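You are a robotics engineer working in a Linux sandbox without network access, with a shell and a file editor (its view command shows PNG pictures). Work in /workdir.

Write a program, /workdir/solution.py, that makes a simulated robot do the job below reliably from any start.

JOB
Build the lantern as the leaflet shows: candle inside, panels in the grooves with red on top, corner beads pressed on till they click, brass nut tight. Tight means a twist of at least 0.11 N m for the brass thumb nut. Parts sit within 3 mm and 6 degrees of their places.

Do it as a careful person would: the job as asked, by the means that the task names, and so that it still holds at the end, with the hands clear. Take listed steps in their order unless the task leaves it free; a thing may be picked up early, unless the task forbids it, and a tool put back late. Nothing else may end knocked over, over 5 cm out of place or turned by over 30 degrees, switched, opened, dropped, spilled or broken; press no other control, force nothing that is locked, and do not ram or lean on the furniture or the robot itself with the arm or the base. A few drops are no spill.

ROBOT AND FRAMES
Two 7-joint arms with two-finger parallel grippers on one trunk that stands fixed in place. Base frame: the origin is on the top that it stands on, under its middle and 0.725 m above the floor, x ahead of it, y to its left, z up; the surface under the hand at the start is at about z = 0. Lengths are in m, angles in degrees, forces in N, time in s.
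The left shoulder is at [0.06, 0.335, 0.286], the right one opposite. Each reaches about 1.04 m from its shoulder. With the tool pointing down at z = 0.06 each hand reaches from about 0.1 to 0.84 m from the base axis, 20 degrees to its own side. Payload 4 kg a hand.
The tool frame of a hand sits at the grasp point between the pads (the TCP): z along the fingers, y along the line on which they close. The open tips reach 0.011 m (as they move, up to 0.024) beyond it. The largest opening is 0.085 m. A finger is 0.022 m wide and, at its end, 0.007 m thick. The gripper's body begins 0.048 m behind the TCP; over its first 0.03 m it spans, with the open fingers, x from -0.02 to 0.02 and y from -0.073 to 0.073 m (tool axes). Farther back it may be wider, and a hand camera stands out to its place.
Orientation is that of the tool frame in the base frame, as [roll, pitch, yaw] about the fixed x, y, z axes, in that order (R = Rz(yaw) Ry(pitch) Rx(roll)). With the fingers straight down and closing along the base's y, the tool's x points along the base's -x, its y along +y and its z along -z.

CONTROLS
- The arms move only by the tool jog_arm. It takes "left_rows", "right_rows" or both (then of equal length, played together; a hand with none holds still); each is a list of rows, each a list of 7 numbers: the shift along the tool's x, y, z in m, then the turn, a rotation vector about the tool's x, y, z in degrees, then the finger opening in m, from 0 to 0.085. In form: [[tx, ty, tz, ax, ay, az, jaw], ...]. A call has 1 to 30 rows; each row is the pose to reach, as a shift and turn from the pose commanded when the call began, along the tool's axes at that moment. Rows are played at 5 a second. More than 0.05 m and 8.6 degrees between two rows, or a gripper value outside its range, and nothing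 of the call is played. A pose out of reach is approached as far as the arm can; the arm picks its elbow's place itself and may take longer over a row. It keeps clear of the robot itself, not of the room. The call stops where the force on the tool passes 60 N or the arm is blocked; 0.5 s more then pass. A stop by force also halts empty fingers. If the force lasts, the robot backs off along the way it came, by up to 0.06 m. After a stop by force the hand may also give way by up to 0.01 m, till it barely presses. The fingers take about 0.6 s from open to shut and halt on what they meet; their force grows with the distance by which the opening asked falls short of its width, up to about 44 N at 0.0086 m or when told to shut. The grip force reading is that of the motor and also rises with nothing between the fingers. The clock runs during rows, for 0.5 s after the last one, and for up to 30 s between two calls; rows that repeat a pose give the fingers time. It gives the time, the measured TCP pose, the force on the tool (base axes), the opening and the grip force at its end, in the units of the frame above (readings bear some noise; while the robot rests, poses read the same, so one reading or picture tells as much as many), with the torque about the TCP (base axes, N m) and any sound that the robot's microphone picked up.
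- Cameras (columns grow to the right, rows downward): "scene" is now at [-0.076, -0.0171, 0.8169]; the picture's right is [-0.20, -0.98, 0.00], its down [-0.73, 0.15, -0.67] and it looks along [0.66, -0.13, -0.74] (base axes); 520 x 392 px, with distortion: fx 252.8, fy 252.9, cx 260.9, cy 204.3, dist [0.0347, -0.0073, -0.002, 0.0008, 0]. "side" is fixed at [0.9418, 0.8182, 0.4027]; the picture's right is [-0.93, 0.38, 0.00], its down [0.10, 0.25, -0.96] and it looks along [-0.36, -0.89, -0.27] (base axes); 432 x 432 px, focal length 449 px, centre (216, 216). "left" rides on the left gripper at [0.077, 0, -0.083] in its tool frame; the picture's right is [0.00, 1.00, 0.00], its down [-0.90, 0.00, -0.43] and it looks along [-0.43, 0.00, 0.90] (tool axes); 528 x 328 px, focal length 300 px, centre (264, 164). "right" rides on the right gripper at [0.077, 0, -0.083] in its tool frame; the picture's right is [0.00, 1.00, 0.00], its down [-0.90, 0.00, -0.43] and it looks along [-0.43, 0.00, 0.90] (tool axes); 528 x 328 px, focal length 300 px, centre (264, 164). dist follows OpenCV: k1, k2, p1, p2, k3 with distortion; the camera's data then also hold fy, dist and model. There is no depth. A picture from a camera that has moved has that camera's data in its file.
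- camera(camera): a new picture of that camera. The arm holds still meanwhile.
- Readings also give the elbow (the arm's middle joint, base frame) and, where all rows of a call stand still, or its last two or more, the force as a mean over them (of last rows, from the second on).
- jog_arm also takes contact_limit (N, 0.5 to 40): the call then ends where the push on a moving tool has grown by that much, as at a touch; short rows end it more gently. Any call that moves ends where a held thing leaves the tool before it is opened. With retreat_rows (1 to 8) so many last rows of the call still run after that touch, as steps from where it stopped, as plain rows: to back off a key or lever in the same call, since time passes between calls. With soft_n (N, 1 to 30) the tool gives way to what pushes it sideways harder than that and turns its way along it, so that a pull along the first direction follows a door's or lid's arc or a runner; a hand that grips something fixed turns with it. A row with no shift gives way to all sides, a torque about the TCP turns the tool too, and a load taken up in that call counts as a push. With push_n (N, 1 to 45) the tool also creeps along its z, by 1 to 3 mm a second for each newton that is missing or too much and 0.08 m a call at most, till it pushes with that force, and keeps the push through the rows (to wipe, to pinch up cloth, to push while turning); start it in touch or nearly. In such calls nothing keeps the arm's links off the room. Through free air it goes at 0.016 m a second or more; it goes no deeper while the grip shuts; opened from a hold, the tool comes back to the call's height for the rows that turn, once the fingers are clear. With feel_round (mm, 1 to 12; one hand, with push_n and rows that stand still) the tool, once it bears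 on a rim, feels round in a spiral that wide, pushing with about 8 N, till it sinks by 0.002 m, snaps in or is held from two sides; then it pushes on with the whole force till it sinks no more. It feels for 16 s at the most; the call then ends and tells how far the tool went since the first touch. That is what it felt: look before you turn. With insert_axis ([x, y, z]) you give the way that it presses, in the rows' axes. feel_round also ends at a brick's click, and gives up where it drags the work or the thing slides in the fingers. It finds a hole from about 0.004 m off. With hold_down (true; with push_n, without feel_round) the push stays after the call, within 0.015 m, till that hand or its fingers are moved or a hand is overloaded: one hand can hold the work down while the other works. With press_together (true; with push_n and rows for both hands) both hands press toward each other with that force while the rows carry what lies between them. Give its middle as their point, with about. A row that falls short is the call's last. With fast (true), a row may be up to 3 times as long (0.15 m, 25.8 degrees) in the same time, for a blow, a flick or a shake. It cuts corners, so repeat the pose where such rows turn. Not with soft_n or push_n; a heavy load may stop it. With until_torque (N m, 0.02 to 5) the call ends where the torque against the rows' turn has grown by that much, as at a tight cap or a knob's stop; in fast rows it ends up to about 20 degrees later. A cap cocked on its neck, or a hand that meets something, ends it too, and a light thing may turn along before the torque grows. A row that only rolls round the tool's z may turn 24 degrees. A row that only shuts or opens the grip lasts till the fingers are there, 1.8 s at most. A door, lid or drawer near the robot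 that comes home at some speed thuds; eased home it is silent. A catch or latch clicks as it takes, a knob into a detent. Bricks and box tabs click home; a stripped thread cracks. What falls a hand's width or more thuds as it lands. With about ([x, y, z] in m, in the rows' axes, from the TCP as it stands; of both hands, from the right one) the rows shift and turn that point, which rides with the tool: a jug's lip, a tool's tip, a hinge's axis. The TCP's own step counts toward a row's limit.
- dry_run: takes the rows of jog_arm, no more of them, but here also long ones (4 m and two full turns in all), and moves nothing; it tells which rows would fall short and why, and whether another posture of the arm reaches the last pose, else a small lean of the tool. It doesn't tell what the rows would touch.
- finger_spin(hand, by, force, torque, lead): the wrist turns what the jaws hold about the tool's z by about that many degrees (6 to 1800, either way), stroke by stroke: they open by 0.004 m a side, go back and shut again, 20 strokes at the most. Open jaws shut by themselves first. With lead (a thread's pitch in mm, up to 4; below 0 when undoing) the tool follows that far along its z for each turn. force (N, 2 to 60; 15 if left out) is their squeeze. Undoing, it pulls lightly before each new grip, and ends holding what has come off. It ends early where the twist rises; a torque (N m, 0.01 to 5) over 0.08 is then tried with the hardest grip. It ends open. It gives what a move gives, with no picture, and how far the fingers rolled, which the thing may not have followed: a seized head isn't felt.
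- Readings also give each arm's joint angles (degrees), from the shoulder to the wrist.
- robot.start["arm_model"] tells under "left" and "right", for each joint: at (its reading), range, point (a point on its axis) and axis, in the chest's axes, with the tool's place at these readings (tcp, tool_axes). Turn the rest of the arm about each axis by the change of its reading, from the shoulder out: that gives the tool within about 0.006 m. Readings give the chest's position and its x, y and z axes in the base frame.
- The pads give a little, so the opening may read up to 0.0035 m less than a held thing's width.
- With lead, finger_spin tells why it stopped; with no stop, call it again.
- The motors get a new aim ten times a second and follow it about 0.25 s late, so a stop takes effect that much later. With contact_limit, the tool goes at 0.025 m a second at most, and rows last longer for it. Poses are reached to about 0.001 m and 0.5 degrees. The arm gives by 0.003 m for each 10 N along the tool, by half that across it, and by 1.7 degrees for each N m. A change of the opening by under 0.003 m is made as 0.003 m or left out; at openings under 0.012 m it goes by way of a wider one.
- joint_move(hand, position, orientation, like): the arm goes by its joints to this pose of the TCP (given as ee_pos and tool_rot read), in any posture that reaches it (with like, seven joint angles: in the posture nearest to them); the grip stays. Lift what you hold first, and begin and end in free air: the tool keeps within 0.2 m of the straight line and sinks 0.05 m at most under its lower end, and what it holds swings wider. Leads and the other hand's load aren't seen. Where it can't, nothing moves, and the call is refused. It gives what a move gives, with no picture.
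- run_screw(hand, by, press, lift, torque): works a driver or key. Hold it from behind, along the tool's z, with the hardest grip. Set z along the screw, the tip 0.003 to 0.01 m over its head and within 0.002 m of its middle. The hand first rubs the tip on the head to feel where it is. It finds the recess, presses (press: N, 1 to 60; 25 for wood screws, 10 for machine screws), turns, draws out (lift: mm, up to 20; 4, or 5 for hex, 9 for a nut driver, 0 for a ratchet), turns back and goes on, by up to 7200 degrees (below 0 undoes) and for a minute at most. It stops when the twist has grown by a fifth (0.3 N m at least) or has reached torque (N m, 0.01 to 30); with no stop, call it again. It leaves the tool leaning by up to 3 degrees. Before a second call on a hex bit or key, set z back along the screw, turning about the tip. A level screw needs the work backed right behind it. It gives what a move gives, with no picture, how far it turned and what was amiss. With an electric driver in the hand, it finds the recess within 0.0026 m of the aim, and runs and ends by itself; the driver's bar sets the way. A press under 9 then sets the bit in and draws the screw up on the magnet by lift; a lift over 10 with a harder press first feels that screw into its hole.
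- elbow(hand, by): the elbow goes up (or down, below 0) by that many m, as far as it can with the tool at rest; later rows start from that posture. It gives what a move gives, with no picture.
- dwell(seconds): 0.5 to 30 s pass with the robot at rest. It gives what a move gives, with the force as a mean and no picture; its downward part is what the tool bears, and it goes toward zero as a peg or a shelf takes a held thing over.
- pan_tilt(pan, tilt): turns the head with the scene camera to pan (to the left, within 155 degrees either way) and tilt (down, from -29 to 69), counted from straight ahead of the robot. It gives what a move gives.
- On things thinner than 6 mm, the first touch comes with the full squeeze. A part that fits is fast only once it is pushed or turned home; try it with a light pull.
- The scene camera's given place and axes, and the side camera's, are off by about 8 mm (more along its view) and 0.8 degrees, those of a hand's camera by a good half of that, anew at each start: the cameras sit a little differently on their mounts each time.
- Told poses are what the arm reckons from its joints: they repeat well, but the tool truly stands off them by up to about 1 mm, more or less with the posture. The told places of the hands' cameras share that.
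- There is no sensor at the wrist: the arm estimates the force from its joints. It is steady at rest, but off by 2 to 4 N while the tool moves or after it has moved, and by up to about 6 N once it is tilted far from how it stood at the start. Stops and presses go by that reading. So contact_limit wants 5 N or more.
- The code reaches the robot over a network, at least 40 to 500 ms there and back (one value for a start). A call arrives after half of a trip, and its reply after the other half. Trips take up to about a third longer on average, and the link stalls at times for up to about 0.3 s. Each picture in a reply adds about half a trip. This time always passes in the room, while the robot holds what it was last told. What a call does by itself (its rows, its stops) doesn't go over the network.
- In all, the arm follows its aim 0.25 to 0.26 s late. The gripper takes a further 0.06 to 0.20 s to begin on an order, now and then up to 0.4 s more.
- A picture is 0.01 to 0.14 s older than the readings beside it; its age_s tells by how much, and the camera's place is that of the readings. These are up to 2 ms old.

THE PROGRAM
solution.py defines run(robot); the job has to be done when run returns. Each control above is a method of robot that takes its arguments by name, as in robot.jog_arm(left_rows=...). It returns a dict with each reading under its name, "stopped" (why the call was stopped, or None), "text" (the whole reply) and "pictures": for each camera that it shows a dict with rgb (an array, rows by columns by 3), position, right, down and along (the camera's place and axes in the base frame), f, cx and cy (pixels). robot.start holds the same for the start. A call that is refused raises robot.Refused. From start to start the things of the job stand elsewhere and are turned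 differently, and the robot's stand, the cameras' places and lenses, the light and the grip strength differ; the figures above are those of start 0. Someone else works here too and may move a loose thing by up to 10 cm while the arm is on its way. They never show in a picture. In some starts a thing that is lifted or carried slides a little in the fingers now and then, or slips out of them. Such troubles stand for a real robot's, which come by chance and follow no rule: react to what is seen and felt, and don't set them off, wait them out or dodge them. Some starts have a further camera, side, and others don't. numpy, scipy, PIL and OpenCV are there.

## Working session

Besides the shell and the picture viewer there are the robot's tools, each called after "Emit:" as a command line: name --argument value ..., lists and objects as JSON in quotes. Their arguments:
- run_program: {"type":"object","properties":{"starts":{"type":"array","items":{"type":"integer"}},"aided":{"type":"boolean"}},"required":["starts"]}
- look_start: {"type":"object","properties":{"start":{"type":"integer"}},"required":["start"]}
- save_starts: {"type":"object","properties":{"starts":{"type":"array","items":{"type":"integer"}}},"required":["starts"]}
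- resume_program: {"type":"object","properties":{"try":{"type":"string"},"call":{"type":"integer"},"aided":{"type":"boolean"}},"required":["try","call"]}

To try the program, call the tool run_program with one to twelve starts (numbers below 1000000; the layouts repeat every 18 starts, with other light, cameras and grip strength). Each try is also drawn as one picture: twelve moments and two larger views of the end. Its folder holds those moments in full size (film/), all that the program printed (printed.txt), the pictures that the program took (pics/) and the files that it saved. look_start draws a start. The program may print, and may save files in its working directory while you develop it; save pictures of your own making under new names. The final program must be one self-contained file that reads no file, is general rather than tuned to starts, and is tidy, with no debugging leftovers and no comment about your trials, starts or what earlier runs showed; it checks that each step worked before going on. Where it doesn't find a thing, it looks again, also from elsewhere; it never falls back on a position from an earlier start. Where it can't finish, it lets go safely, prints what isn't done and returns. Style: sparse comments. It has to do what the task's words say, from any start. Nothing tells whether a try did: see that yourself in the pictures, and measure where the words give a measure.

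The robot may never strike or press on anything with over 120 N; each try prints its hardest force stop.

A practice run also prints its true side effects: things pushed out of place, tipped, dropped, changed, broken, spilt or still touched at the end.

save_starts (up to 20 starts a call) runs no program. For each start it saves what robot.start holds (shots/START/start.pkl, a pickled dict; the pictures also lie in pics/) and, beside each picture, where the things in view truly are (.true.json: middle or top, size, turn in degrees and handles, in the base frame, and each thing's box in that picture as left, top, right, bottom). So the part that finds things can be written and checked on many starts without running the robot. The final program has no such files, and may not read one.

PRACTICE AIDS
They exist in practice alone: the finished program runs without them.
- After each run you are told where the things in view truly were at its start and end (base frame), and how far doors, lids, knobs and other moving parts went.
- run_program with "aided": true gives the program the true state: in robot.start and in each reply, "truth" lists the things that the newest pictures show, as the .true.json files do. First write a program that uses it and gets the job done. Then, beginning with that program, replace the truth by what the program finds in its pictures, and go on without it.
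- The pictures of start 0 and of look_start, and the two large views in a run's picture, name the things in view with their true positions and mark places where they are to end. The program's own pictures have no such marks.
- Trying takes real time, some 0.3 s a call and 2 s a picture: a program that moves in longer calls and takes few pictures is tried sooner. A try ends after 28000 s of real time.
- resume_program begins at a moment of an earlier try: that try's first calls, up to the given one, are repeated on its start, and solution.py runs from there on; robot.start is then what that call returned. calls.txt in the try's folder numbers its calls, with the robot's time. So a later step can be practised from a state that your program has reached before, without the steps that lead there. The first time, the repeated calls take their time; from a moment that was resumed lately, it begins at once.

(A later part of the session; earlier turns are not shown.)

View /workdir/runs/060_start152/film.png

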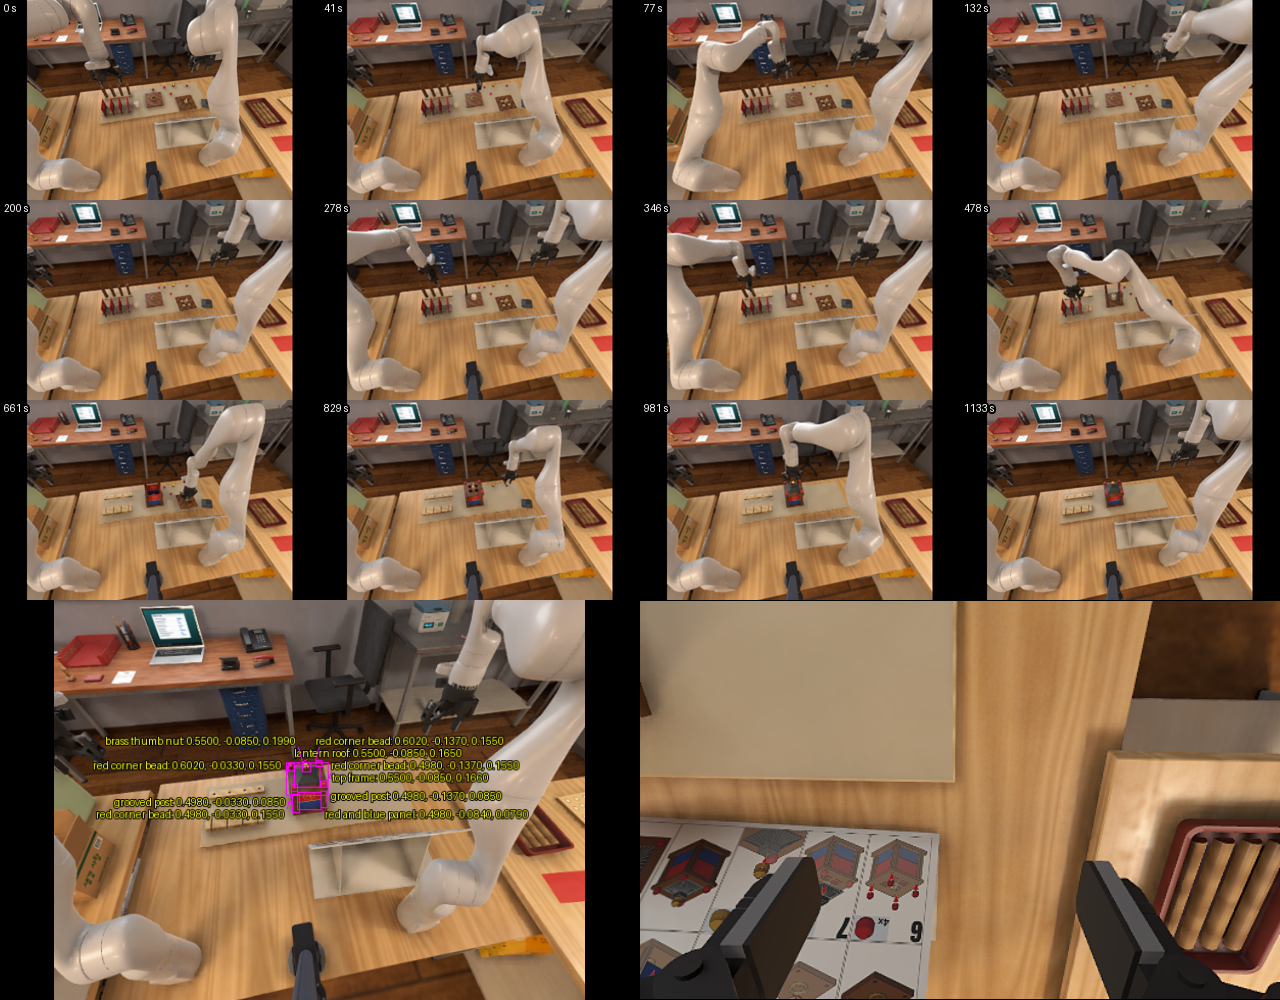

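```bash
cd /workdir && cp solution.py dev/final_060.py && cp -r src dev/src_060 && sed -n 1,620p solution.py
```

```text
"""Builds the festive lantern in the leaflet's order, guided by the two hand cameras."""
import collections
import functools
import itertools

import cv2
import numpy as np
from scipy.spatial import ConvexHull, cKDTree
from scipy.spatial.transform import Rotation

MM = 0.001
X, Y, Z = np.eye(3)


# ---------------------------------------------------------------- poses

def unit(v):
    return v / np.maximum(np.linalg.norm(v, axis=-1, keepdims=True), 1e-12)


def pose(p=(0, 0, 0), R=np.eye(3)):
    T = np.eye(4)
    T[:3, :3], T[:3, 3] = R, p
    return T


def shift(x=0.0, y=0.0, z=0.0):
    return pose((x, y, z))


def turn(axis, degrees):
    return pose(R=cv2.Rodrigues(np.radians(degrees) * np.asarray(axis, float))[0])


def nudge(x):
    return pose(x[:3], cv2.Rodrigues(np.array(x[3:6], float))[0])


def inv(T):
    return pose(-T[:3, :3].T @ T[:3, 3], T[:3, :3].T)


def apply(T, points):
    return np.asarray(points) @ T[:3, :3].T + T[:3, 3]


def rotvec(T):
    return Rotation.from_matrix(T[:3, :3]).as_rotvec(degrees=True)


def wrap(angle, period=360.0):
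    return (angle + period / 2) % period - period / 2


def azimuth(v):
    return np.degrees(np.arctan2(v[1], v[0]))


def yaw_of(T):
    return np.degrees(np.arctan2(T[1, 0] - T[0, 1], T[0, 0] + T[1, 1]))


def tilt_of(T):
    return np.degrees(np.arctan2(np.hypot(T[0, 2], T[1, 2]), T[2, 2]))


def flat(p, yaw=0.0):
    return pose(p) @ turn(Z, yaw)


def along(p, axis):
    """The pose at p whose z runs along the axis and whose y is level."""
    return flat(p, azimuth(axis)) @ turn(Y, np.degrees(np.arctan2(np.hypot(*axis[:2]), axis[2])))


def gap(a, b):
    return np.linalg.norm(a[:3, 3] - b[:3, 3])


def angle_between(a, b):
    return np.linalg.norm(rotvec(inv(a) @ b))


FLIP = turn(Y, 180)


def down(p, yaw=0.0, lean=0.0):
    """Tool pointing down; at yaw 0 the fingers close along y and the camera is on the robot's side."""
    return flat(p, yaw) @ FLIP @ turn(Y, lean)


# ---------------------------------------------------------------- shapes

def box(x, y, z):
    spans = [s if np.ndim(s) else (-s / 2, s / 2) for s in (x, y, z)]
    return np.array([(a, b, c) for a in spans[0] for b in spans[1] for c in spans[2]]) * MM


def lathe(profile, sides=24):
    a = np.arange(sides) * 2 * np.pi / sides
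    return np.vstack([np.c_[r * np.cos(a), r * np.sin(a), np.full(sides, z)] for r, z in profile]) * MM


def square(side, z, x=0.0, y=0.0):
    return np.array([(x + a * side / 2, y + b * side / 2, z) for a, b in ((1, 1), (-1, 1), (-1, -1), (1, -1))]) * MM


class Shape:
    """Convex solids plus outlines drawn on faces (anticlockwise); `blind` solids only hide things."""

    def __init__(self, solids, loops=(), blind=(), crease=50, tone=None):
        self.tone, self.solids = tone, [*solids, *blind]
        self.points = np.vstack(self.solids)
        self.centre = (self.points.min(0) + self.points.max(0)) / 2
        self.size = np.linalg.norm(self.points - self.centre, axis=1).max() + MM
        self.planes = [np.unique(ConvexHull(s).equations.round(7), axis=0) for s in self.solids]
        edges = []
        for solid in solids:
            hull = ConvexHull(solid)
            for i, others in enumerate(hull.neighbors):
                for k, j in enumerate(others):
                    n1, n2 = hull.equations[[i, j], :3]
                    if j > i and n1 @ n2 < 0.9999:
                        a, b = solid[np.delete(hull.simplices[i], k)]
                        edges.append([*a, *b, *n1, *n2, n1 @ n2 < np.cos(np.radians(crease))])
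        for loop in loops:
            n = unit(np.cross(loop[1] - loop[0], loop[2] - loop[1]))
            edges += [[*a, *b, *n, *n, True] for a, b in zip(loop, np.roll(loop, -1, 0))]
        edges = np.array(edges, float).reshape(-1, 13)
        self.a, self.b, self.n1, self.n2 = (edges[:, k:k + 3] for k in (0, 3, 6, 9))
        self.sharp = edges[:, 12] > 0

    def cloud(self):
        """Points that fill the shape, some 6 mm apart."""
        parts = [self.points]
        for solid, planes in zip(self.solids, self.planes):
            axes = (np.linspace(a, b, int((b - a) / (7 * MM)) + 2) for a, b in zip(solid.min(0), solid.max(0)))
            grid = np.stack(np.meshgrid(*axes), -1).reshape(-1, 3)
            parts.append(grid[(grid @ planes[:, :3].T + planes[:, 3]).max(1) < 1e-6])
        points = np.vstack(parts)
        return points[np.unique((points / (3 * MM)).round(), axis=0, return_index=True)[1]]

    def distance(self, points):
        """A lower bound on the distance to the nearest of the points."""
        return min((planes[:, :3] @ points.T + planes[:, 3:]).max(0).min(initial=1.0) for planes in self.planes)

    def hides(self, eye, points, slack=0.25 * MM):
        hidden = np.zeros(len(points), bool)
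        if not (np.linalg.norm(np.cross(self.centre - eye, unit(points - eye)), axis=1) < self.size).any():
            return hidden
        for planes in self.planes:
            start = planes[:, :3] @ eye + planes[:, 3] + slack
            rate = (points - eye) @ planes[:, :3].T
            t = -start / np.where(np.abs(rate) < 1e-12, 1e-12, rate)
            enter = np.where(rate < 0, t, 0).max(1)
            leave = np.where(rate >= 0, t, 1).min(1)
            hidden |= np.maximum(enter, 0) < np.minimum(leave, 1)
        return hidden


# ---------------------------------------------------------------- the kit and the gripper

CORNERS = [(52, 52), (52, -52), (-52, -52), (-52, 52)]
MAT_TOP, BASE_TOP, MAT_HALF = 9 * MM, 25 * MM, np.array([146, 406]) * MM

# Mean and spread of log green, red/green and blue/green, relative to the mat's colour.
COLOURS = {"mat": ((-0.12, 0.01, 0.01), (0.2, 0.03, 0.04)), "table": ((-0.1, 0.15, -0.21), (0.16, 0.03, 0.05)),
           "pale": ((-0.35, 0.08, -0.07), (0.25, 0.06, 0.08)), "wood": ((-0.85, 0.3, -0.2), (0.33, 0.08, 0.11)),
           "red": ((-1.3, 1.1, 0.1), (0.5, 0.3, 0.17)), "blue": ((-1.4, -0.1, 0.7), (0.45, 0.3, 0.2)),
           "slate": ((-0.85, -0.11, 0.19), (0.25, 0.05, 0.06)), "brass": ((-0.6, 0.25, -0.8), (0.45, 0.1, 0.27)),
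           "wax": ((0.17, -0.03, 0.08), (0.15, 0.035, 0.04))}


class Kind:
    """A part of the kit, with its origin in the middle of the face it stands on; sizes are given in mm.

    grip: its width between the fingers, the height at which they hold it, how far their tips go past that and how
    far it can slide in them; fit: how far it goes into its place, its play there and what may be left of the way
    once it is in; middle: the height of its bulk; sides: how many ways round it fits, 0 if it is round;
    tilts: the ways it may lie; split: the height at which its second colour begins."""

    def __init__(self, name, shape, colours=(), grip=(0, 0, 0, 0), fit=(0, 0, 0), middle=0, sides=0, tilts=(0,),
                 split=np.inf):
        self.name, self.shape, self.colours, self.sides, self.tilts = name, shape, colours, sides, tilts
        self.width, self.hold, self.depth, self.slack = np.array(grip) * MM
        self.stroke, self.play, self.rest = np.array(fit) * MM
        self.middle, self.split = middle * MM, split * MM
        self.radius = np.hypot(*shape.points[:, :2].T).max()


def post_shape():
    ribs = [np.vstack([box((2 * a, 9 * a), (2 * b, 9 * b), (0, 106)),
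                       box((3.5 * a, 9 * a), (3.5 * b, 9 * b), (106, 110))]) for a in (1, -1) for b in (1, -1)]
    return Shape([*ribs, lathe([(3, 110), (3, 129), (1.7, 132)], 12), box(7.7, 7.7, (-12, 0))],
                 blind=[box(17, 17, (0, 106)), box(10, 10, (0, 110))])


BASE = Kind("base", Shape(
    [box(136, 136, (-16, 0))],
    [*(square(8.3, 0, *c) for c in CORNERS), lathe([(19.4, 8.4)], 32), lathe([(23.7, 8.4)], 32)],
    [lathe([(23.5, 0), (23.5, 8.2)])]), ["wood"], sides=4)
CANDLE = Kind("candle", Shape(
    [lathe([(18.75, 0), (18.75, 41.5)], 32), lathe([(3, 41.5), (4.5, 48.5), (0.8, 61)], 12)]),
    ["wax"], (37.5, 26, 11, 24), (8.4, 0.7, 4.8), middle=21, tilts=(0, 18, 90))
POST = Kind("post", post_shape(), ["wood", "brass"], (18, 86, 16, 28), (12, 0.35, 6), middle=55, sides=4,
            split=111)
STRIPE = np.array([(46, -1.5, 43.2), (46, -1.5, 45.6), (-46, -1.5, 45.6), (-46, -1.5, 43.2)]) * MM
PANEL = Kind("panel", Shape([box(93, 3, (0, 108))], [STRIPE, STRIPE * (-1, -1, 1)]), ["blue", "red"], (3, 68, 16, 30),
             (110, 0.8, 35), middle=54, sides=2, split=44)
FIELDS = [(Shape([box(93, 3, (0, 44))]), ["blue"]), (Shape([box(93, 3, (44, 108))]), ["red"])]
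FRAME = Kind("top frame", Shape(
    [box(136, 136, (0, 10)), box(22, 22, (10, 30)), lathe([(3, 30), (3, 59.5), (2, 61)], 12)],
    [*(square(8.5, 10, *c) for c in CORNERS), *(square(26, 10, a * 22 / 52, b * 22 / 52) for a, b in CORNERS)]),
    ["wood"], (22, 21, 8, 15), (22, 0.9, 4), middle=10, sides=4)
BEAD = Kind("bead", Shape(
    [lathe([(8, 0), (9.9, 4), (9.9, 15), (4.8, 20)])], [lathe([(3.8, 0)], 12)[::-1]], crease=180, tone=(1, -1, -0.6)),
    ["red"], (20, 10, 7, 12), (12, 0.9, 6), middle=10, tilts=(0, 25, 90, 134, 180))
ROOF = Kind("roof", Shape(
    [np.vstack([square(84.6, 0), square(84.6, 3.5), square(30, 23)]), box(30, 30, (23, 40))], [square(7.6, 40)]),
    ["slate"], (30, 32, 6.5, 13), (15, 0.9, 4), middle=15, sides=4)
NUT = Kind("nut", Shape(
    [lathe([(13.1, 0), (13.1, 15.5)]), lathe([(12, 15.5), (12, 18), (2, 29)])], [lathe([(3.8, 0)], 12)[::-1]],
    crease=180), ["brass"], (26.4, 9, 6, 13), (11, 0.9, 9.6), middle=11, tilts=(0, 23, 90, 131))
RACKS = {POST: Kind("rack", Shape([box(40, 66, (0, 14))])), PANEL: Kind("rack", Shape([box(60, 60, (0, 21))]))}
# How far the wide parts may lean where they have come down on other things.
LEANS = {FRAME: (12, 24), ROOF: (15, 30, 45, 60)}
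# The space under the top frame's rim, which the hand keeps out of.
EAVES = Shape([], blind=[box(136, y, (-110, 0)) for y in ((-68, -66), (66, 68))]
              + [box(x, 136, (-110, 0)) for x in ((-68, -66), (66, 68))])

UPPER_ARM, FOREARM, WRIST = 0.4208, 0.3143, 0.3095
MOUNT = pose((0.077, 0, -0.083)) @ turn(Z, 90) @ turn(X, -25.47)


def tip(opening):
    """How far the fingertips reach beyond the TCP."""
    return np.sqrt(0.0571 ** 2 - (opening / 2 - 0.0054) ** 2) - 0.0330


def finger_solids(opening):
    y, z = opening / MM / 2, tip(opening) / MM
    side = [box(22.5, (y, y + 7), (z - 38, z)),
            np.vstack([box(16, (y, y + 13), (z - 8, z - 6)), box(18, (y, y + 15), (z - 42, z - 40))]),
            box(28, (y, y + 26), (z - 54, z - 39)),
            np.vstack([box(38, (y, y + 14), (z - 62, z - 46)), box(38, (4, 22), (-70, -50))]),
            np.vstack([box(16, (y + 14, y + 28), (z - 52, z - 42)), box(16, (45, 66 + y / 5), (-75, -60))])]
    return side + [s * (1, -1, 1) for s in side]


@functools.lru_cache(None)
def fingers(opening_mm):
    return Shape([], blind=finger_solids(opening_mm * MM))


@functools.lru_cache(None)
def gripper(opening_mm):
    """The whole hand, with its camera and the wrist."""
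    return Shape([], blind=[*finger_solids(opening_mm * MM), box(42, 80, (-100, -38)),
                            lathe([(39, -98), (48, -150), (48, -350)], 12),
                            box((-55, 0), 60, (-124, -80)), box((0, 102), 30, (-125, -74)),
                            box((0, 85), 96, (-187, -140))])
# ---------------------------------------------------------------- pictures and model fitting

def sample(image, uv):
    """The image's values at a table of pixel positions."""
    if not uv.size:
        return np.zeros((*uv.shape[:-1], *image.shape[2:]))
    return cv2.remap(image, uv.astype(np.float32), None, cv2.INTER_LINEAR, borderMode=cv2.BORDER_REPLICATE)


def hidden(eye, points, things):
    """Which points these (shape, pose) pairs hide from the eye."""
    mask = np.zeros(len(points), bool)
    for shape, T in things:
        back = inv(T)
        mask |= shape.hides(apply(back, eye), apply(back, points), -0.5 * MM)
    return mask


class View:
    def __init__(self, picture, hand):
        self.rgb = np.ascontiguousarray(picture["rgb"])
        self.img = cv2.GaussianBlur(self.rgb.astype(np.float32), (0, 0), 0.6)
        self.f, self.centre = picture["f"], np.array([picture["cx"], picture["cy"]]) - 0.5
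        self.size = np.array(self.rgb.shape[1::-1])
        self.hand, self.opening, self.reading = hand, hand.opening, hand.at[:3, 3] + hand.bias
        told = pose(picture["position"], np.c_[picture["right"], picture["down"], picture["along"]])
        u, _, vt = np.linalg.svd(told[:3, :3])
        told[:3, :3] = u @ vt
        self.told = told @ inv(MOUNT)

    @property
    def tool(self):
        return pose(self.hand.offset - self.hand.bias) @ self.told @ pose(self.hand.lever)

    @property
    def cam(self):
        return self.tool @ self.hand.mount

    def pixels(self, local):
        return local[..., :2] / np.maximum(local[..., 2:], 1e-4) * self.f + self.centre

    def project(self, points):
        return self.pixels(apply(inv(self.cam), points))

    def scale(self, point):
        return self.f / np.linalg.norm(point - self.cam[:3, 3])

    def inside(self, uv, margin=0):
        return np.all((uv >= margin) & (uv <= self.size - 1 - margin), -1)

    def colours(self, uv):
        return sample(self.img, uv)

    def cover(self, things):
        """The pixels that these (shape, pose) pairs cover."""
        mask = np.zeros(self.rgb.shape[:2], np.uint8)
        for shape, T in things:
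            for solid in shape.solids:
                uv = np.clip(self.project(apply(T, solid)), -2000, 2000)
                cv2.fillConvexPoly(mask, cv2.convexHull(np.round(uv * 8).astype(np.int32)), 1, shift=3)
        return mask

    def shows(self, points, others=()):
        """Which points are in the picture and behind neither the fingers nor other things."""
        things = [(fingers(round(self.opening / MM)), self.tool), *others]
        return self.inside(self.project(points), 3) & ~hidden(self.cam[:3, 3], points, things)


def outline(view, shape, T, spacing=4.0):
    """Points on the edges that a shape shows (in its own frame), their outward normals in the picture,
    and whether each is on the silhouette."""
    local = inv(view.cam) @ T
    eye = inv(local)[:3, 3]
    sight = unit(eye - shape.a)
    f1, f2 = (sight * shape.n1).sum(1), (sight * shape.n2).sum(1)
    rim = (f1 > 0) != (f2 > 0)
    use = np.flatnonzero(rim | (shape.sharp & (np.minimum(f1, f2) > 0.12)))
    ua, ub = (view.pixels(apply(local, e[use])) for e in (shape.a, shape.b))
    length = np.minimum(np.linalg.norm(ub - ua, axis=1), 600)
    count = np.where(length > 1.0, np.maximum(length // spacing - 1, 1), 0).astype(int)
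    row = np.repeat(np.arange(len(use)), count)
    part = (np.arange(len(row)) - np.repeat(np.cumsum(count) - count, count) + 1) / (count[row] + 1)
    edge = use[row]
    points = shape.a[edge] + part[:, None] * (shape.b[edge] - shape.a[edge])
    normals = unit((ub - ua)[row]) @ np.array([[0, 1], [-1, 0]])
    out = view.pixels(apply(local, points + MM * unit(shape.n1 + shape.n2)[edge])) - view.pixels(apply(local, points))
    normals *= np.where((out * normals).sum(1) < 0, -1, 1)[:, None]
    seen = ~shape.hides(eye, points)
    return points[seen], normals[seen], rim[edge][seen]


def edge_profiles(view, shape, uv, normals, rim, steps):
    """Edge strength along each normal. A shape's tone is the colour direction in which it stands out."""
    tangents = normals @ np.array([[0, 1], [-1, 0]])
    span = np.r_[steps[0] - 1, steps[0] - 0.5, steps, steps[-1] + 0.5, steps[-1] + 1]
    line = uv[:, None] + span[None, :, None] * normals[:, None]
    colour = sum(view.colours(line + k * tangents[:, None]) for k in (-1.0, 0, 1.0)) / 3
    change = colour[:, :-4] - colour[:, 4:]
    strength = np.linalg.norm(change, axis=2)
    if shape.tone is not None:
        strength[rim] = np.maximum(change[rim] @ unit(np.array(shape.tone, float)), 0)
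    return strength


def find_edges(view, shape, uv, normals, rim, reach):
    steps = np.arange(-reach - 0.5, reach + 0.6, 0.5)
    g = edge_profiles(view, shape, uv, normals, rim, steps)
    left, mid, right = g[:, :-2], g[:, 1:-1], g[:, 2:]
    score = np.where((mid >= left) & (mid > right), np.sqrt(mid), 0) * np.exp(-0.7 * (steps[1:-1] / reach) ** 2)
    best, rows = score.argmax(1), np.arange(len(g))
    a, b, c = left[rows, best], mid[rows, best], right[rows, best]
    offset = steps[1:-1][best] + 0.25 * np.clip((a - c) / np.minimum(a - 2 * b + c, -1e-6), -1, 1)
    return offset, np.where(score[rows, best] > 0, np.clip((b - 5) / 15, 0, 1), 0)


class Fit:
    """Fits parameters so that modelled edges meet those in the pictures.

    `scene(x)` lists (view, shape, pose, things that may hide it); `spread` is the prior of x."""

    def __init__(self, scene, spread, reaches=(8, 5, 3, 2, 2), x=None):
        spread = np.array(spread, float)
        self.x = np.zeros(len(spread)) if x is None else np.array(x, float)
        for reach in reaches:
            marks = [self.measure(*term, reach) for term in scene(self.x)]
            trust = np.concatenate([m[3] for m in marks])

            def misses(x):
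                return np.concatenate([((view.project(apply(T, m[0])) - m[2]) * m[1]).sum(1)
                                       for (view, _, T, _), m in zip(scene(x), marks)])

            miss = misses(self.x)
            J = np.array([misses(self.x + 1e-3 * d) - miss for d in np.diag(spread)]).T * 1e3
            step, left = np.zeros(len(spread)), miss
            for scale in (reach, reach / 2, reach / 3, reach / 4):
                weight = 0.5 * trust / (1 + (left / scale) ** 2) ** 2
                H = J.T @ (J * weight[:, None]) + np.eye(len(spread))
                step = -np.linalg.solve(H, J.T @ (weight * miss) + self.x / spread)
                left = miss + J @ step
            self.x = self.x + step * spread
        hit = trust * np.exp(-0.5 * (left / 0.9) ** 2)
        self.hits = np.split(hit, np.cumsum([len(m[3]) for m in marks])[:-1])
        self.count, self.quality = len(hit), hit.sum() / max(len(hit), 8)

    @staticmethod
    def measure(view, shape, T, others, reach):
        points, normals, rim = outline(view, shape, T)
        seen = view.shows(apply(T, points), others)
        points, normals, rim = points[seen], normals[seen], rim[seen]
        uv = view.project(apply(T, points))
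        offset, trust = find_edges(view, shape, uv, normals, rim, reach)
        return points, normals, uv + offset[:, None] * normals, trust


# ---------------------------------------------------------------- finding things

DIRECTIONS = np.arange(12) * np.pi / 6
RANDOM = np.random.default_rng(0)


class Thing:
    def __init__(self, kind, T, score=1.0, fit=None):
        self.kind, self.T, self.score, self.fit = kind, T, score, fit
        self.fast, self.blocked, self.presses, self.lost_at = False, False, 0, None

    @property
    def middle(self):
        return apply(self.T, Z * self.kind.middle)

    @property
    def fallen(self):
        return bool(self.kind.sides and tilt_of(self.T) > 20)

    def way_out(self, tool):
        """The direction in which the open hand leaves it: up, but backwards from a panel that is not on edge."""
        return -tool[:3, 2] if self.kind is PANEL and abs(self.T[2, 1]) > 0.15 else Z


def bodies(things):
    return [(thing.kind.shape, thing.T) for thing in things]


def mat_colour(views):
    pixels = np.vstack([view.img[::3, ::3].reshape(-1, 3) for view in views])
    low, high = np.percentile(pixels[:, 2], (80, 93))
    return np.median(pixels[(pixels[:, 2] >= low) & (pixels[:, 2] <= high)], 0)


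@functools.lru_cache(12)
def colour_classes(view):
    r, g, b = np.moveaxis(np.log((view.img + 6) / (view.hand.mat + 6)), 2, 0).astype(np.float32)
    odds = {name: (1 + sum(((c - m) / s) ** 2 for c, m, s in zip((g, r - g, b - g), mean, spread)) / 12) ** -7.5
            / np.float32(np.prod(spread) ** 0.7) for name, (mean, spread) in COLOURS.items()}
    total = sum(odds.values()) + 0.02
    return {name: (p / total).astype(np.float32) for name, p in odds.items()}


def likeness(view, colours):
    return sum(colour_classes(view)[name] for name in colours)


@functools.lru_cache(12)
def clear_pixels(view):
    mask = 1 - cv2.dilate(view.cover([(fingers(round(view.opening / MM)), view.tool)]), np.ones((3, 3), np.uint8))
    mask[[0, -1]] = mask[:, [0, -1]] = 0
    return mask.astype(np.float32)


@functools.lru_cache(8)
def edge_maps(view, kind, slack):
    """For each direction, where an edge is near: first any edge, then one with the kind's colour behind it."""
    gx, gy = (cv2.Sobel(view.img, cv2.CV_32F, dx, 1 - dx, scale=0.25) for dx in (1, 0))
    xx, xy, yy = (gx * gx).sum(2), (gx * gy).sum(2), (gy * gy).sum(2)
    like, disc = likeness(view, kind.colours), cv2.getStructuringElement(cv2.MORPH_ELLIPSE, (2 * slack + 1,) * 2)
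    plain, own = [], []
    for c, s in zip(np.cos(DIRECTIONS).tolist(), np.sin(DIRECTIONS).tolist()):
        across = np.maximum(c * c * xx + 2 * c * s * xy + s * s * yy, 0)
        contrast = np.sqrt(across) - np.sqrt(np.maximum(xx + yy - across, 0))
        edge = np.clip((contrast - 3) / 15, 0, 1) * clear_pixels(view)
        plain.append(edge)
        own.append(edge * (0.2 + 0.8 * cv2.warpAffine(like, np.array([[1, 0, 2 * c], [0, 1, 2 * s]]), view.size)))
    maps = [cv2.blur(cv2.dilate(m, disc), disc.shape) * clear_pixels(view) for m in plain + own]
    return np.stack(maps).reshape(-1)


def sweep(views, kind, T, shifts, slack, others):
    """How well the kind's outline at T, shifted over the table, meets edges in the pictures."""
    total, count = np.zeros(len(shifts)), np.zeros(len(shifts))
    for view in views:
        points, normals, rim = outline(view, kind.shape, T, max(4, slack * view.scale(T[:3, 3]) * 2))
        points = apply(T, points)
        seen = ~hidden(view.cam[:3, 3], points, others)
        uv = view.project(points[seen] + shifts[:, None])
        u, v = np.moveaxis(np.clip(uv + 0.5, 0, view.size - 1).astype(int), 2, 0)
        layer = np.round(np.arctan2(normals[:, 1], normals[:, 0]) / DIRECTIONS[1]).astype(int) % 12 + 12 * rim
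        maps = edge_maps(view, kind, max(1, round(slack * view.scale(T[:3, 3] * (1, 1, 0)) * 0.7)))
        total += maps[(layer[seen] * view.size[1] + v) * view.size[0] + u].sum(1)
        count += clear_pixels(view)[v, u].sum(1)
    return total / (count + 8)


def refine(views, kind, T, others=(), reaches=(4, 3, 2, 2), spread=(0.004, 0.08)):
    """Fits a thing's pose; its score tells how well edges and colour agree."""
    centre = pose(apply(T, Z * kind.middle))
    moved = lambda x: centre @ nudge(x) @ inv(centre) @ T
    fit = Fit(lambda x: [(view, kind.shape, moved(x), others) for view in views], np.repeat(spread, 3), reaches)
    T, like, area = moved(fit.x), 0.0, 30.0
    bulks = [apply(P, shape.cloud.mean(0)) for shape, P in others]
    for view in views:
        eye = view.cam[:3, 3]
        nearer = [other for other, bulk in zip(others, bulks)
                  if bulk[2] > T[2, 3] and np.linalg.norm(bulk - eye) < np.linalg.norm(centre[:3, 3] - eye)]
        free = (1 - view.cover(nearer)) * clear_pixels(view)
        for shape, colours in FIELDS if kind is PANEL else [(kind.shape, kind.colours)]:
            mask = view.cover([(shape, T)]) * free
            like, area = like + (mask * likeness(view, colours)).sum(), area + mask.sum()
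    colour = min(1.0, like / area / (0.7 if kind is PANEL else 0.5))
    return Thing(kind, T, fit.quality * fit.count / (fit.count + 6) * colour, fit)


def surest(things):
    return max(things, key=lambda thing: thing.score)


def stances(kind, askew=False):
    """The ways a thing may be turned when it rests on a level face or, if askew, also on other things."""
    turns = [turn(Z, way) @ turn(Y, lean) @ turn(Z, roll) for lean in LEANS.get(kind, ()) if askew
             for way in range(0, 360, 45) for roll in range(0, 90, 10)]
    for tilt in kind.tilts:
        if kind.sides:
            yaws = np.arange(0, 360 / kind.sides, 6 if kind.radius > 0.03 else 15)
        else:
            yaws = np.arange(0, 360, 360 if tilt % 180 == 0 else 45 if tilt < 45 else 20)
        turns += [turn(Z, yaw) @ turn(Y, tilt) for yaw in yaws]
    return turns


def match(views, kind, spot, radius, levels, others=(), turns=None):
    """The best fit of a thing of this kind that rests on one of the levels within the radius of a spot."""
    slack, turns = max(1.5 * MM, 0.06 * kind.radius), turns or stances(kind)
    steps = np.arange(-(radius // slack), radius // slack + 1) * slack
    shifts = np.array([(x, y, 0) for x in steps for y in steps if np.hypot(x, y) <= radius])
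    views = [view for view in views
             if view.inside(view.project([*spot[:2], levels[0]]), -radius * view.scale(spot))] or views
    found = []
    for R, level in itertools.product(turns, levels):
        T = R @ shift(z=-kind.middle)
        T = shift(*spot[:2], level - apply(T, kind.shape.points)[:, 2].min()) @ T
        scores = sweep(views, kind, T, shifts, slack, others)
        found.append((scores.max(), pose(shifts[scores.argmax()]) @ T))
    found = [T for _, T in sorted(found, key=lambda item: -item[0])]
    best = found[:4 if len(turns) < 60 else 12] + [T for T in found if tilt_of(T) < 1][:1]
    reaches = (8, 5, 3, 2, 2) if slack > 2 * MM else (4, 3, 2, 2)
    return max((refine(views, kind, T, others, reaches) for T in best),
               key=lambda thing: thing.score + 0.04 * (tilt_of(thing.T) < 8))


def spots(views, kind, area, known, count):
    """Places where the kind's colour gathers and is not due to known things."""
    cell = 3 * MM
    grid = np.stack(np.meshgrid(*(np.arange(*span, cell) for span in area)), -1)
    layers = []
    for z in {POST: (0.05, 0.09, 0.12), PANEL: (0.08, 0.11)}.get(kind, [MAT_TOP + kind.middle]):
        like = seen = 0
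        for view in views:
            uv = view.project(np.dstack([grid, np.full(grid.shape[:2], z)]))
            free = clear_pixels(view) * (1 - cv2.dilate(view.cover(bodies(known)), np.ones((5, 5), np.uint8)))
            like, seen = like + sample(likeness(view, kind.colours) * free, uv), seen + sample(free, uv)
        layers.append(like / (seen + 0.3))
    layer, size = np.min(layers, 0), min(kind.radius, 0.03 if kind is PANEL else 1) / cell
    score = cv2.GaussianBlur(layer, (0, 0), size / 2.5) - 0.7 * cv2.GaussianBlur(layer, (0, 0), size * 1.2)
    found = []
    while len(found) < count and score.max() > 0.04:
        spot = grid.reshape(-1, 2)[score.argmax()]
        score[np.linalg.norm(grid - spot, axis=2) < 1.3 * size * cell + 0.004] = 0
        found.append(np.r_[spot, MAT_TOP])
    return found


def find(views, kind, area, known, levels, count=1, least=0.5):
    """Up to `count` things of this kind, the surest first."""
    found = []
    while len(found) < count:
        tried = []
        for spot in spots(views, kind, area, known + found, 7):
            radius = 0.032 if kind in (POST, PANEL) else max(0.012, 0.4 * kind.radius)
            thing = match(views, kind, spot, radius, levels, bodies(known + found))
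            if all(np.linalg.norm(thing.middle - other.middle) > 0.015 for other in known + found):
                tried.append(thing)
                if thing.score > least + 0.1:
                    break
        if not tried or surest(tried).score < least:
            break
        found.append(surest(tried))
    return found


def evidence(view, kind, area, known):
    """For each of the kind's colours, how much each pixel speaks for a thing that is not yet known."""
    alike = [thing for thing in known if set(thing.kind.colours) & set(kind.colours)]
    table = view.cover([(Shape([box(*(np.array(area) / MM), 1)]), np.eye(4))])
    free = table * (1 - cv2.dilate(view.cover(bodies(alike)), np.ones((7, 7), np.uint8)))
    bare = 1 - view.cover(bodies(known))
    return np.dstack([(likeness(view, [colour]) * free - 0.35 * bare) * clear_pixels(view) for colour in kind.colours])


def find_fallen(views, kind, area, known):
    """A thing in any pose: poses are bred to cover as much as they can of its unexplained colours."""
    points = RANDOM.permutation(kind.shape.cloud)[:70]
    paint, points = (points[:, 2] > kind.split).astype(int), points - Z * kind.middle
    faces = np.prod(np.ptp(kind.shape.points, axis=0)) / np.ptp(kind.shape.points, axis=0)
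    maps = [evidence(view, kind, area, known) for view in views]

    def merit(places, turns):
        R = turns.as_matrix()
        cloud = places[:, None] + points @ R.transpose(0, 2, 1)
        total = np.minimum(cloud[..., 2].min(1), 0) * 5
        for view, weights in zip(views, maps):
```

Emit:
run_program --starts '[153,154,155,156,157,158]'

```text
start 153: the program ran to its end; ended at 1334 s after 571 calls; force stops 0; side effects: none; picture: runs/061_start153/film.png
truly, at the start (base frame, m): battery candle middle [0.699, 0.218, 0.019], turned -95.0 degrees; grooved post middle [0.585, 0.355, 0.083], turned 90.0 degrees; grooved post middle [0.585, 0.415, 0.083], turned 90.0 degrees; grooved post middle [0.585, 0.475, 0.083], turned 90.0 degrees; grooved post middle [0.585, 0.535, 0.083], turned 90.0 degrees; red and blue panel middle [0.445, 0.364, 0.063], turned 180.0 degrees; red and blue panel middle [0.445, 0.42, 0.063], turned 180.0 degrees; red and blue panel middle [0.445, 0.476, 0.063], turned 180.0 degrees; red and blue panel middle [0.445, 0.532, 0.063], turned 180.0 degrees; top frame middle [0.33, 0.26, 0.038], turned -73.0 degrees; lantern roof middle [0.415, -0.122, 0.029], turned 162.0 degrees; red corner bead middle [0.59, 0.015, 0.019], turned 90.0 degrees; red corner bead middle [0.616, -0.185, 0.019], turned -99.0 degrees; red corner bead middle [0.61, -0.222, 0.019], turned -69.0 degrees; red corner bead middle [0.66, 0.119, 0.01], turned 60.0 degrees; brass thumb nut middle [0.632, -0.017, 0.024], turned 78.0 degrees
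truly, at the end (base frame, m): battery candle middle [0.501, 0.164, 0.056], turned 112.0 degrees; grooved post middle [0.552, 0.217, 0.085], turned 0.0 degrees; grooved post middle [0.552, 0.113, 0.085], turned 0.0 degrees; grooved post middle [0.448, 0.113, 0.085], turned 0.0 degrees; grooved post middle [0.448, 0.217, 0.085], turned 90.0 degrees; red and blue panel middle [0.499, 0.113, 0.079], turned 179.0 degrees; red and blue panel middle [0.552, 0.164, 0.079], turned 89.0 degrees; red and blue panel middle [0.448, 0.166, 0.079], turned 89.0 degrees; red and blue panel middle [0.501, 0.217, 0.079], turned 179.0 degrees; top frame middle [0.5, 0.165, 0.166], turned -91.0 degrees; lantern roof middle [0.501, 0.165, 0.165], turned 179.0 degrees; red corner bead middle [0.552, 0.113, 0.155], turned 90.0 degrees; red corner bead middle [0.448, 0.113, 0.155], turned -114.0 degrees; red corner bead middle [0.448, 0.217, 0.155], turned -31.0 degrees; red corner bead middle [0.552, 0.217, 0.155], turned 49.0 degrees; brass thumb nut middle [0.5, 0.165, 0.199], turned 90.0 degrees
the top frame is not where it was; looking again

start 154: the program ran to its end; ended at 1332 s after 550 calls; force stops 0; side effects: none; picture: runs/061_start154/film.png
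truly, at the start (base frame, m): battery candle middle [0.656, -0.103, 0.04], turned 113.0 degrees; grooved post middle [0.635, 0.205, 0.083], turned 90.0 degrees; grooved post middle [0.635, 0.265, 0.083], turned 90.0 degrees; grooved post middle [0.635, 0.325, 0.083], turned 90.0 degrees; grooved post middle [0.635, 0.385, 0.083], turned 90.0 degrees; red and blue panel middle [0.495, 0.214, 0.063], turned 180.0 degrees; red and blue panel middle [0.495, 0.27, 0.063], turned 180.0 degrees; red and blue panel middle [0.495, 0.326, 0.063], turned 180.0 degrees; red and blue panel middle [0.495, 0.382, 0.063], turned 180.0 degrees; top frame middle [0.49, -0.17, 0.04], turned 90.0 degrees; lantern roof middle [0.454, -0.366, 0.029], turned -100.0 degrees; red corner bead middle [0.602, -0.125, 0.019], turned -160.0 degrees; red corner bead middle [0.657, 0.06, 0.019], turned -162.0 degrees; red corner bead middle [0.638, -0.205, 0.019], turned 48.0 degrees; red corner bead middle [0.691, -0.277, 0.019], turned 162.0 degrees; brass thumb nut middle [0.577, -0.276, 0.024], turned 8.0 degrees
truly, at the end (base frame, m): battery candle middle [0.55, 0.014, 0.056], turned 128.0 degrees; grooved post middle [0.602, 0.067, 0.085], turned -180.0 degrees; grooved post middle [0.602, -0.037, 0.085], turned -180.0 degrees; grooved post middle [0.498, -0.037, 0.085], turned -180.0 degrees; grooved post middle [0.498, 0.067, 0.085], turned 90.0 degrees; red and blue panel middle [0.549, -0.037, 0.079], turned 179.0 degrees; red and blue panel middle [0.602, 0.014, 0.079], turned 89.0 degrees; red and blue panel middle [0.498, 0.016, 0.079], turned 89.0 degrees; red and blue panel middle [0.551, 0.067, 0.079], turned 179.0 degrees; top frame middle [0.55, 0.015, 0.166], turned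 89.0 degrees; lantern roof middle [0.55, 0.015, 0.165], turned -91.0 degrees; red corner bead middle [0.602, 0.067, 0.155], turned -160.0 degrees; red corner bead middle [0.498, 0.067, 0.155], turned -150.0 degrees; red corner bead middle [0.602, -0.037, 0.155], turned 61.0 degrees; red corner bead middle [0.498, -0.037, 0.155], turned -166.0 degrees; brass thumb nut middle [0.55, 0.015, 0.199], turned -18.0 degrees

start 155: the program ran to its end; ended at 1192 s after 645 calls; force stops 0; side effects: none; picture: runs/061_start155/film.png
truly, at the start (base frame, m): battery candle middle [0.549, 0.175, 0.04], turned 76.0 degrees; grooved post middle [0.635, 0.205, 0.083], turned 90.0 degrees; grooved post middle [0.635, 0.265, 0.083], turned 90.0 degrees; grooved post middle [0.635, 0.325, 0.083], turned 90.0 degrees; grooved post middle [0.635, 0.385, 0.083], turned 90.0 degrees; red and blue panel middle [0.495, 0.214, 0.063], turned 180.0 degrees; red and blue panel middle [0.495, 0.27, 0.063], turned 180.0 degrees; red and blue panel middle [0.495, 0.326, 0.063], turned 180.0 degrees; red and blue panel middle [0.495, 0.382, 0.063], turned 180.0 degrees; top frame middle [0.49, -0.17, 0.04], turned 90.0 degrees; lantern roof middle [0.441, -0.313, 0.029], turned -104.0 degrees; red corner bead middle [0.642, -0.081, 0.019], turned 125.0 degrees; red corner bead middle [0.711, -0.105, 0.01], turned -36.0 degrees; red corner bead middle [0.553, -0.373, 0.019], turned 25.0 degrees; red corner bead middle [0.672, -0.351, 0.019], turned 89.0 degrees; brass thumb nut middle [0.745, -0.422, 0.011], turned 179.0 degrees
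truly, at the end (base frame, m): battery candle middle [0.551, 0.015, 0.056], turned 146.0 degrees; grooved post middle [0.602, 0.067, 0.085], turned -180.0 degrees; grooved post middle [0.602, -0.037, 0.085], turned -180.0 degrees; grooved post middle [0.498, -0.037, 0.085], turned -180.0 degrees; grooved post middle [0.498, 0.067, 0.085], turned 90.0 degrees; red and blue panel middle [0.549, -0.037, 0.079], turned 179.0 degrees; red and blue panel middle [0.602, 0.014, 0.079], turned 89.0 degrees; red and blue panel middle [0.498, 0.016, 0.079], turned 89.0 degrees; red and blue panel middle [0.551, 0.067, 0.079], turned 179.0 degrees; top frame middle [0.55, 0.015, 0.166], turned 89.0 degrees; lantern roof middle [0.55, 0.015, 0.165], turned -91.0 degrees; red corner bead middle [0.602, 0.067, 0.155], turned 81.0 degrees; red corner bead middle [0.602, -0.037, 0.155], turned -6.0 degrees; red corner bead middle [0.498, -0.037, 0.155], turned 53.0 degrees; red corner bead middle [0.498, 0.067, 0.155], turned -148.0 degrees; brass thumb nut middle [0.55, 0.015, 0.199], turned 91.0 degrees
the candle is not where it was; looking again
the panel left the fingers; looking again
the bead left the fingers; looking again

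start 156: the program ran to its end; ended at 1129 s after 522 calls; force stops 0; side effects: none; picture: runs/061_start156/film.png
truly, at the start (base frame, m): battery candle middle [0.718, 0.011, 0.034], turned 155.0 degrees; grooved post middle [0.635, 0.105, 0.083], turned 90.0 degrees; grooved post middle [0.635, 0.165, 0.083], turned 90.0 degrees; grooved post middle [0.635, 0.225, 0.083], turned 90.0 degrees; grooved post middle [0.635, 0.285, 0.083], turned 90.0 degrees; red and blue panel middle [0.495, 0.114, 0.063], turned 180.0 degrees; red and blue panel middle [0.495, 0.17, 0.063], turned 180.0 degrees; red and blue panel middle [0.495, 0.226, 0.063], turned 180.0 degrees; red and blue panel middle [0.495, 0.282, 0.063], turned 180.0 degrees; top frame middle [0.49, -0.27, 0.04], turned 90.0 degrees; lantern roof middle [0.424, -0.495, 0.029], turned -77.0 degrees; red corner bead middle [0.6, -0.224, 0.019], turned -90.0 degrees; red corner bead middle [0.578, 0.033, 0.019], turned -7.0 degrees; red corner bead middle [0.68, -0.074, 0.019], turned -74.0 degrees; red corner bead middle [0.606, -0.393, 0.019], turned -174.0 degrees; brass thumb nut middle [0.71, -0.142, 0.019], turned 144.0 degrees
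truly, at the end (base frame, m): battery candle middle [0.55, -0.085, 0.056], turned 126.0 degrees; grooved post middle [0.602, -0.033, 0.085], turned -180.0 degrees; grooved post middle [0.602, -0.137, 0.085], turned -180.0 degrees; grooved post middle [0.498, -0.137, 0.085], turned 90.0 degrees; grooved post middle [0.498, -0.033, 0.085], turned 90.0 degrees; red and blue panel middle [0.549, -0.137, 0.079], turned 179.0 degrees; red and blue panel middle [0.602, -0.086, 0.079], turned -91.0 degrees; red and blue panel middle [0.498, -0.084, 0.079], turned 89.0 degrees; red and blue panel middle [0.551, -0.033, 0.079], turned 179.0 degrees; top frame middle [0.55, -0.085, 0.166], turned 89.0 degrees; lantern roof middle [0.55, -0.085, 0.165], turned -91.0 degrees; red corner bead middle [0.602, -0.137, 0.155], turned -120.0 degrees; red corner bead middle [0.602, -0.033, 0.155], turned -143.0 degrees; red corner bead middle [0.498, -0.137, 0.155], turned -42.0 degrees; red corner bead middle [0.498, -0.033, 0.155], turned -143.0 degrees; brass thumb nut middle [0.55, -0.085, 0.199], turned 130.0 degrees

start 157: the program ran to its end; ended at 1114 s after 557 calls; force stops 0; side effects: none; picture: runs/061_start157/film.png
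truly, at the start (base frame, m): battery candle middle [0.75, 0.109, 0.019], turned 94.0 degrees; grooved post middle [0.635, 0.205, 0.083], turned 90.0 degrees; grooved post middle [0.635, 0.265, 0.083], turned 90.0 degrees; grooved post middle [0.635, 0.325, 0.083], turned 90.0 degrees; grooved post middle [0.635, 0.385, 0.083], turned 90.0 degrees; red and blue panel middle [0.495, 0.214, 0.063], turned 180.0 degrees; red and blue panel middle [0.495, 0.27, 0.063], turned 180.0 degrees; red and blue panel middle [0.495, 0.326, 0.063], turned 180.0 degrees; red and blue panel middle [0.495, 0.382, 0.063], turned 180.0 degrees; top frame middle [0.49, -0.17, 0.04], turned 90.0 degrees; lantern roof middle [0.497, -0.378, 0.029], turned -4.0 degrees; red corner bead middle [0.64, -0.135, 0.019], turned 90.0 degrees; red corner bead middle [0.678, 0.049, 0.019], turned 111.0 degrees; red corner bead middle [0.589, -0.191, 0.019], turned -73.0 degrees; red corner bead middle [0.556, -0.271, 0.019], turned -30.0 degrees; brass thumb nut middle [0.631, -0.376, 0.024], turned -171.0 degrees
truly, at the end (base frame, m): battery candle middle [0.551, 0.015, 0.056], turned -123.0 degrees; grooved post middle [0.602, 0.067, 0.085], turned -180.0 degrees; grooved post middle [0.602, -0.037, 0.085], turned -180.0 degrees; grooved post middle [0.498, -0.037, 0.085], turned -180.0 degrees; grooved post middle [0.498, 0.067, 0.085], turned 90.0 degrees; red and blue panel middle [0.549, -0.037, 0.079], turned 179.0 degrees; red and blue panel middle [0.602, 0.014, 0.079], turned 89.0 degrees; red and blue panel middle [0.498, 0.016, 0.079], turned 89.0 degrees; red and blue panel middle [0.551, 0.067, 0.079], turned 179.0 degrees; top frame middle [0.55, 0.015, 0.166], turned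 89.0 degrees; lantern roof middle [0.55, 0.015, 0.165], turned -1.0 degrees; red corner bead middle [0.602, -0.037, 0.155], turned 104.0 degrees; red corner bead middle [0.602, 0.067, 0.155], turned 81.0 degrees; red corner bead middle [0.498, -0.037, 0.155], turned -57.0 degrees; red corner bead middle [0.498, 0.067, 0.155], turned 15.0 degrees; brass thumb nut middle [0.55, 0.015, 0.199], turned 167.0 degrees

start 158: the program ran to its end; ended at 1232 s after 563 calls; force stops 0; side effects: none; picture: runs/061_start158/film.png
truly, at the start (base frame, m): battery candle middle [0.716, 0.09, 0.034], turned -168.0 degrees; grooved post middle [0.635, 0.155, 0.083], turned 90.0 degrees; grooved post middle [0.635, 0.215, 0.083], turned 90.0 degrees; grooved post middle [0.635, 0.275, 0.083], turned 90.0 degrees; grooved post middle [0.635, 0.335, 0.083], turned 90.0 degrees; red and blue panel middle [0.495, 0.164, 0.063], turned 180.0 degrees; red and blue panel middle [0.495, 0.22, 0.063], turned 180.0 degrees; red and blue panel middle [0.495, 0.276, 0.063], turned 180.0 degrees; red and blue panel middle [0.495, 0.332, 0.063], turned 180.0 degrees; top frame middle [0.472, -0.231, 0.04], turned -85.0 degrees; lantern roof middle [0.444, -0.434, 0.029], turned -147.0 degrees; red corner bead middle [0.651, -0.094, 0.019], turned 4.0 degrees; red corner bead middle [0.609, -0.224, 0.019], turned -139.0 degrees; red corner bead middle [0.672, -0.17, 0.019], turned 122.0 degrees; red corner bead middle [0.572, -0.439, 0.019], turned 161.0 degrees; brass thumb nut middle [0.583, -0.305, 0.024], turned 50.0 degrees
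truly, at the end (base frame, m): battery candle middle [0.55, -0.035, 0.056], turned -155.0 degrees; grooved post middle [0.602, 0.017, 0.085], turned -180.0 degrees; grooved post middle [0.602, -0.087, 0.085], turned -180.0 degrees; grooved post middle [0.498, -0.087, 0.085], turned -180.0 degrees; grooved post middle [0.498, 0.017, 0.085], turned 90.0 degrees; red and blue panel middle [0.549, -0.087, 0.079], turned 179.0 degrees; red and blue panel middle [0.602, -0.036, 0.079], turned 89.0 degrees; red and blue panel middle [0.498, -0.034, 0.079], turned 89.0 degrees; red and blue panel middle [0.55, 0.017, 0.079], turned 179.0 degrees; top frame middle [0.55, -0.035, 0.166], turned -91.0 degrees; lantern roof middle [0.55, -0.035, 0.165], turned 179.0 degrees; red corner bead middle [0.498, -0.087, 0.155], turned 18.0 degrees; red corner bead middle [0.602, -0.087, 0.155], turned -125.0 degrees; red corner bead middle [0.602, 0.017, 0.155], turned 136.0 degrees; red corner bead middle [0.498, 0.017, 0.155], turned -165.0 degrees; brass thumb nut middle [0.55, -0.035, 0.199], turned 29.0 degrees
the roof left the fingers; looking again
```

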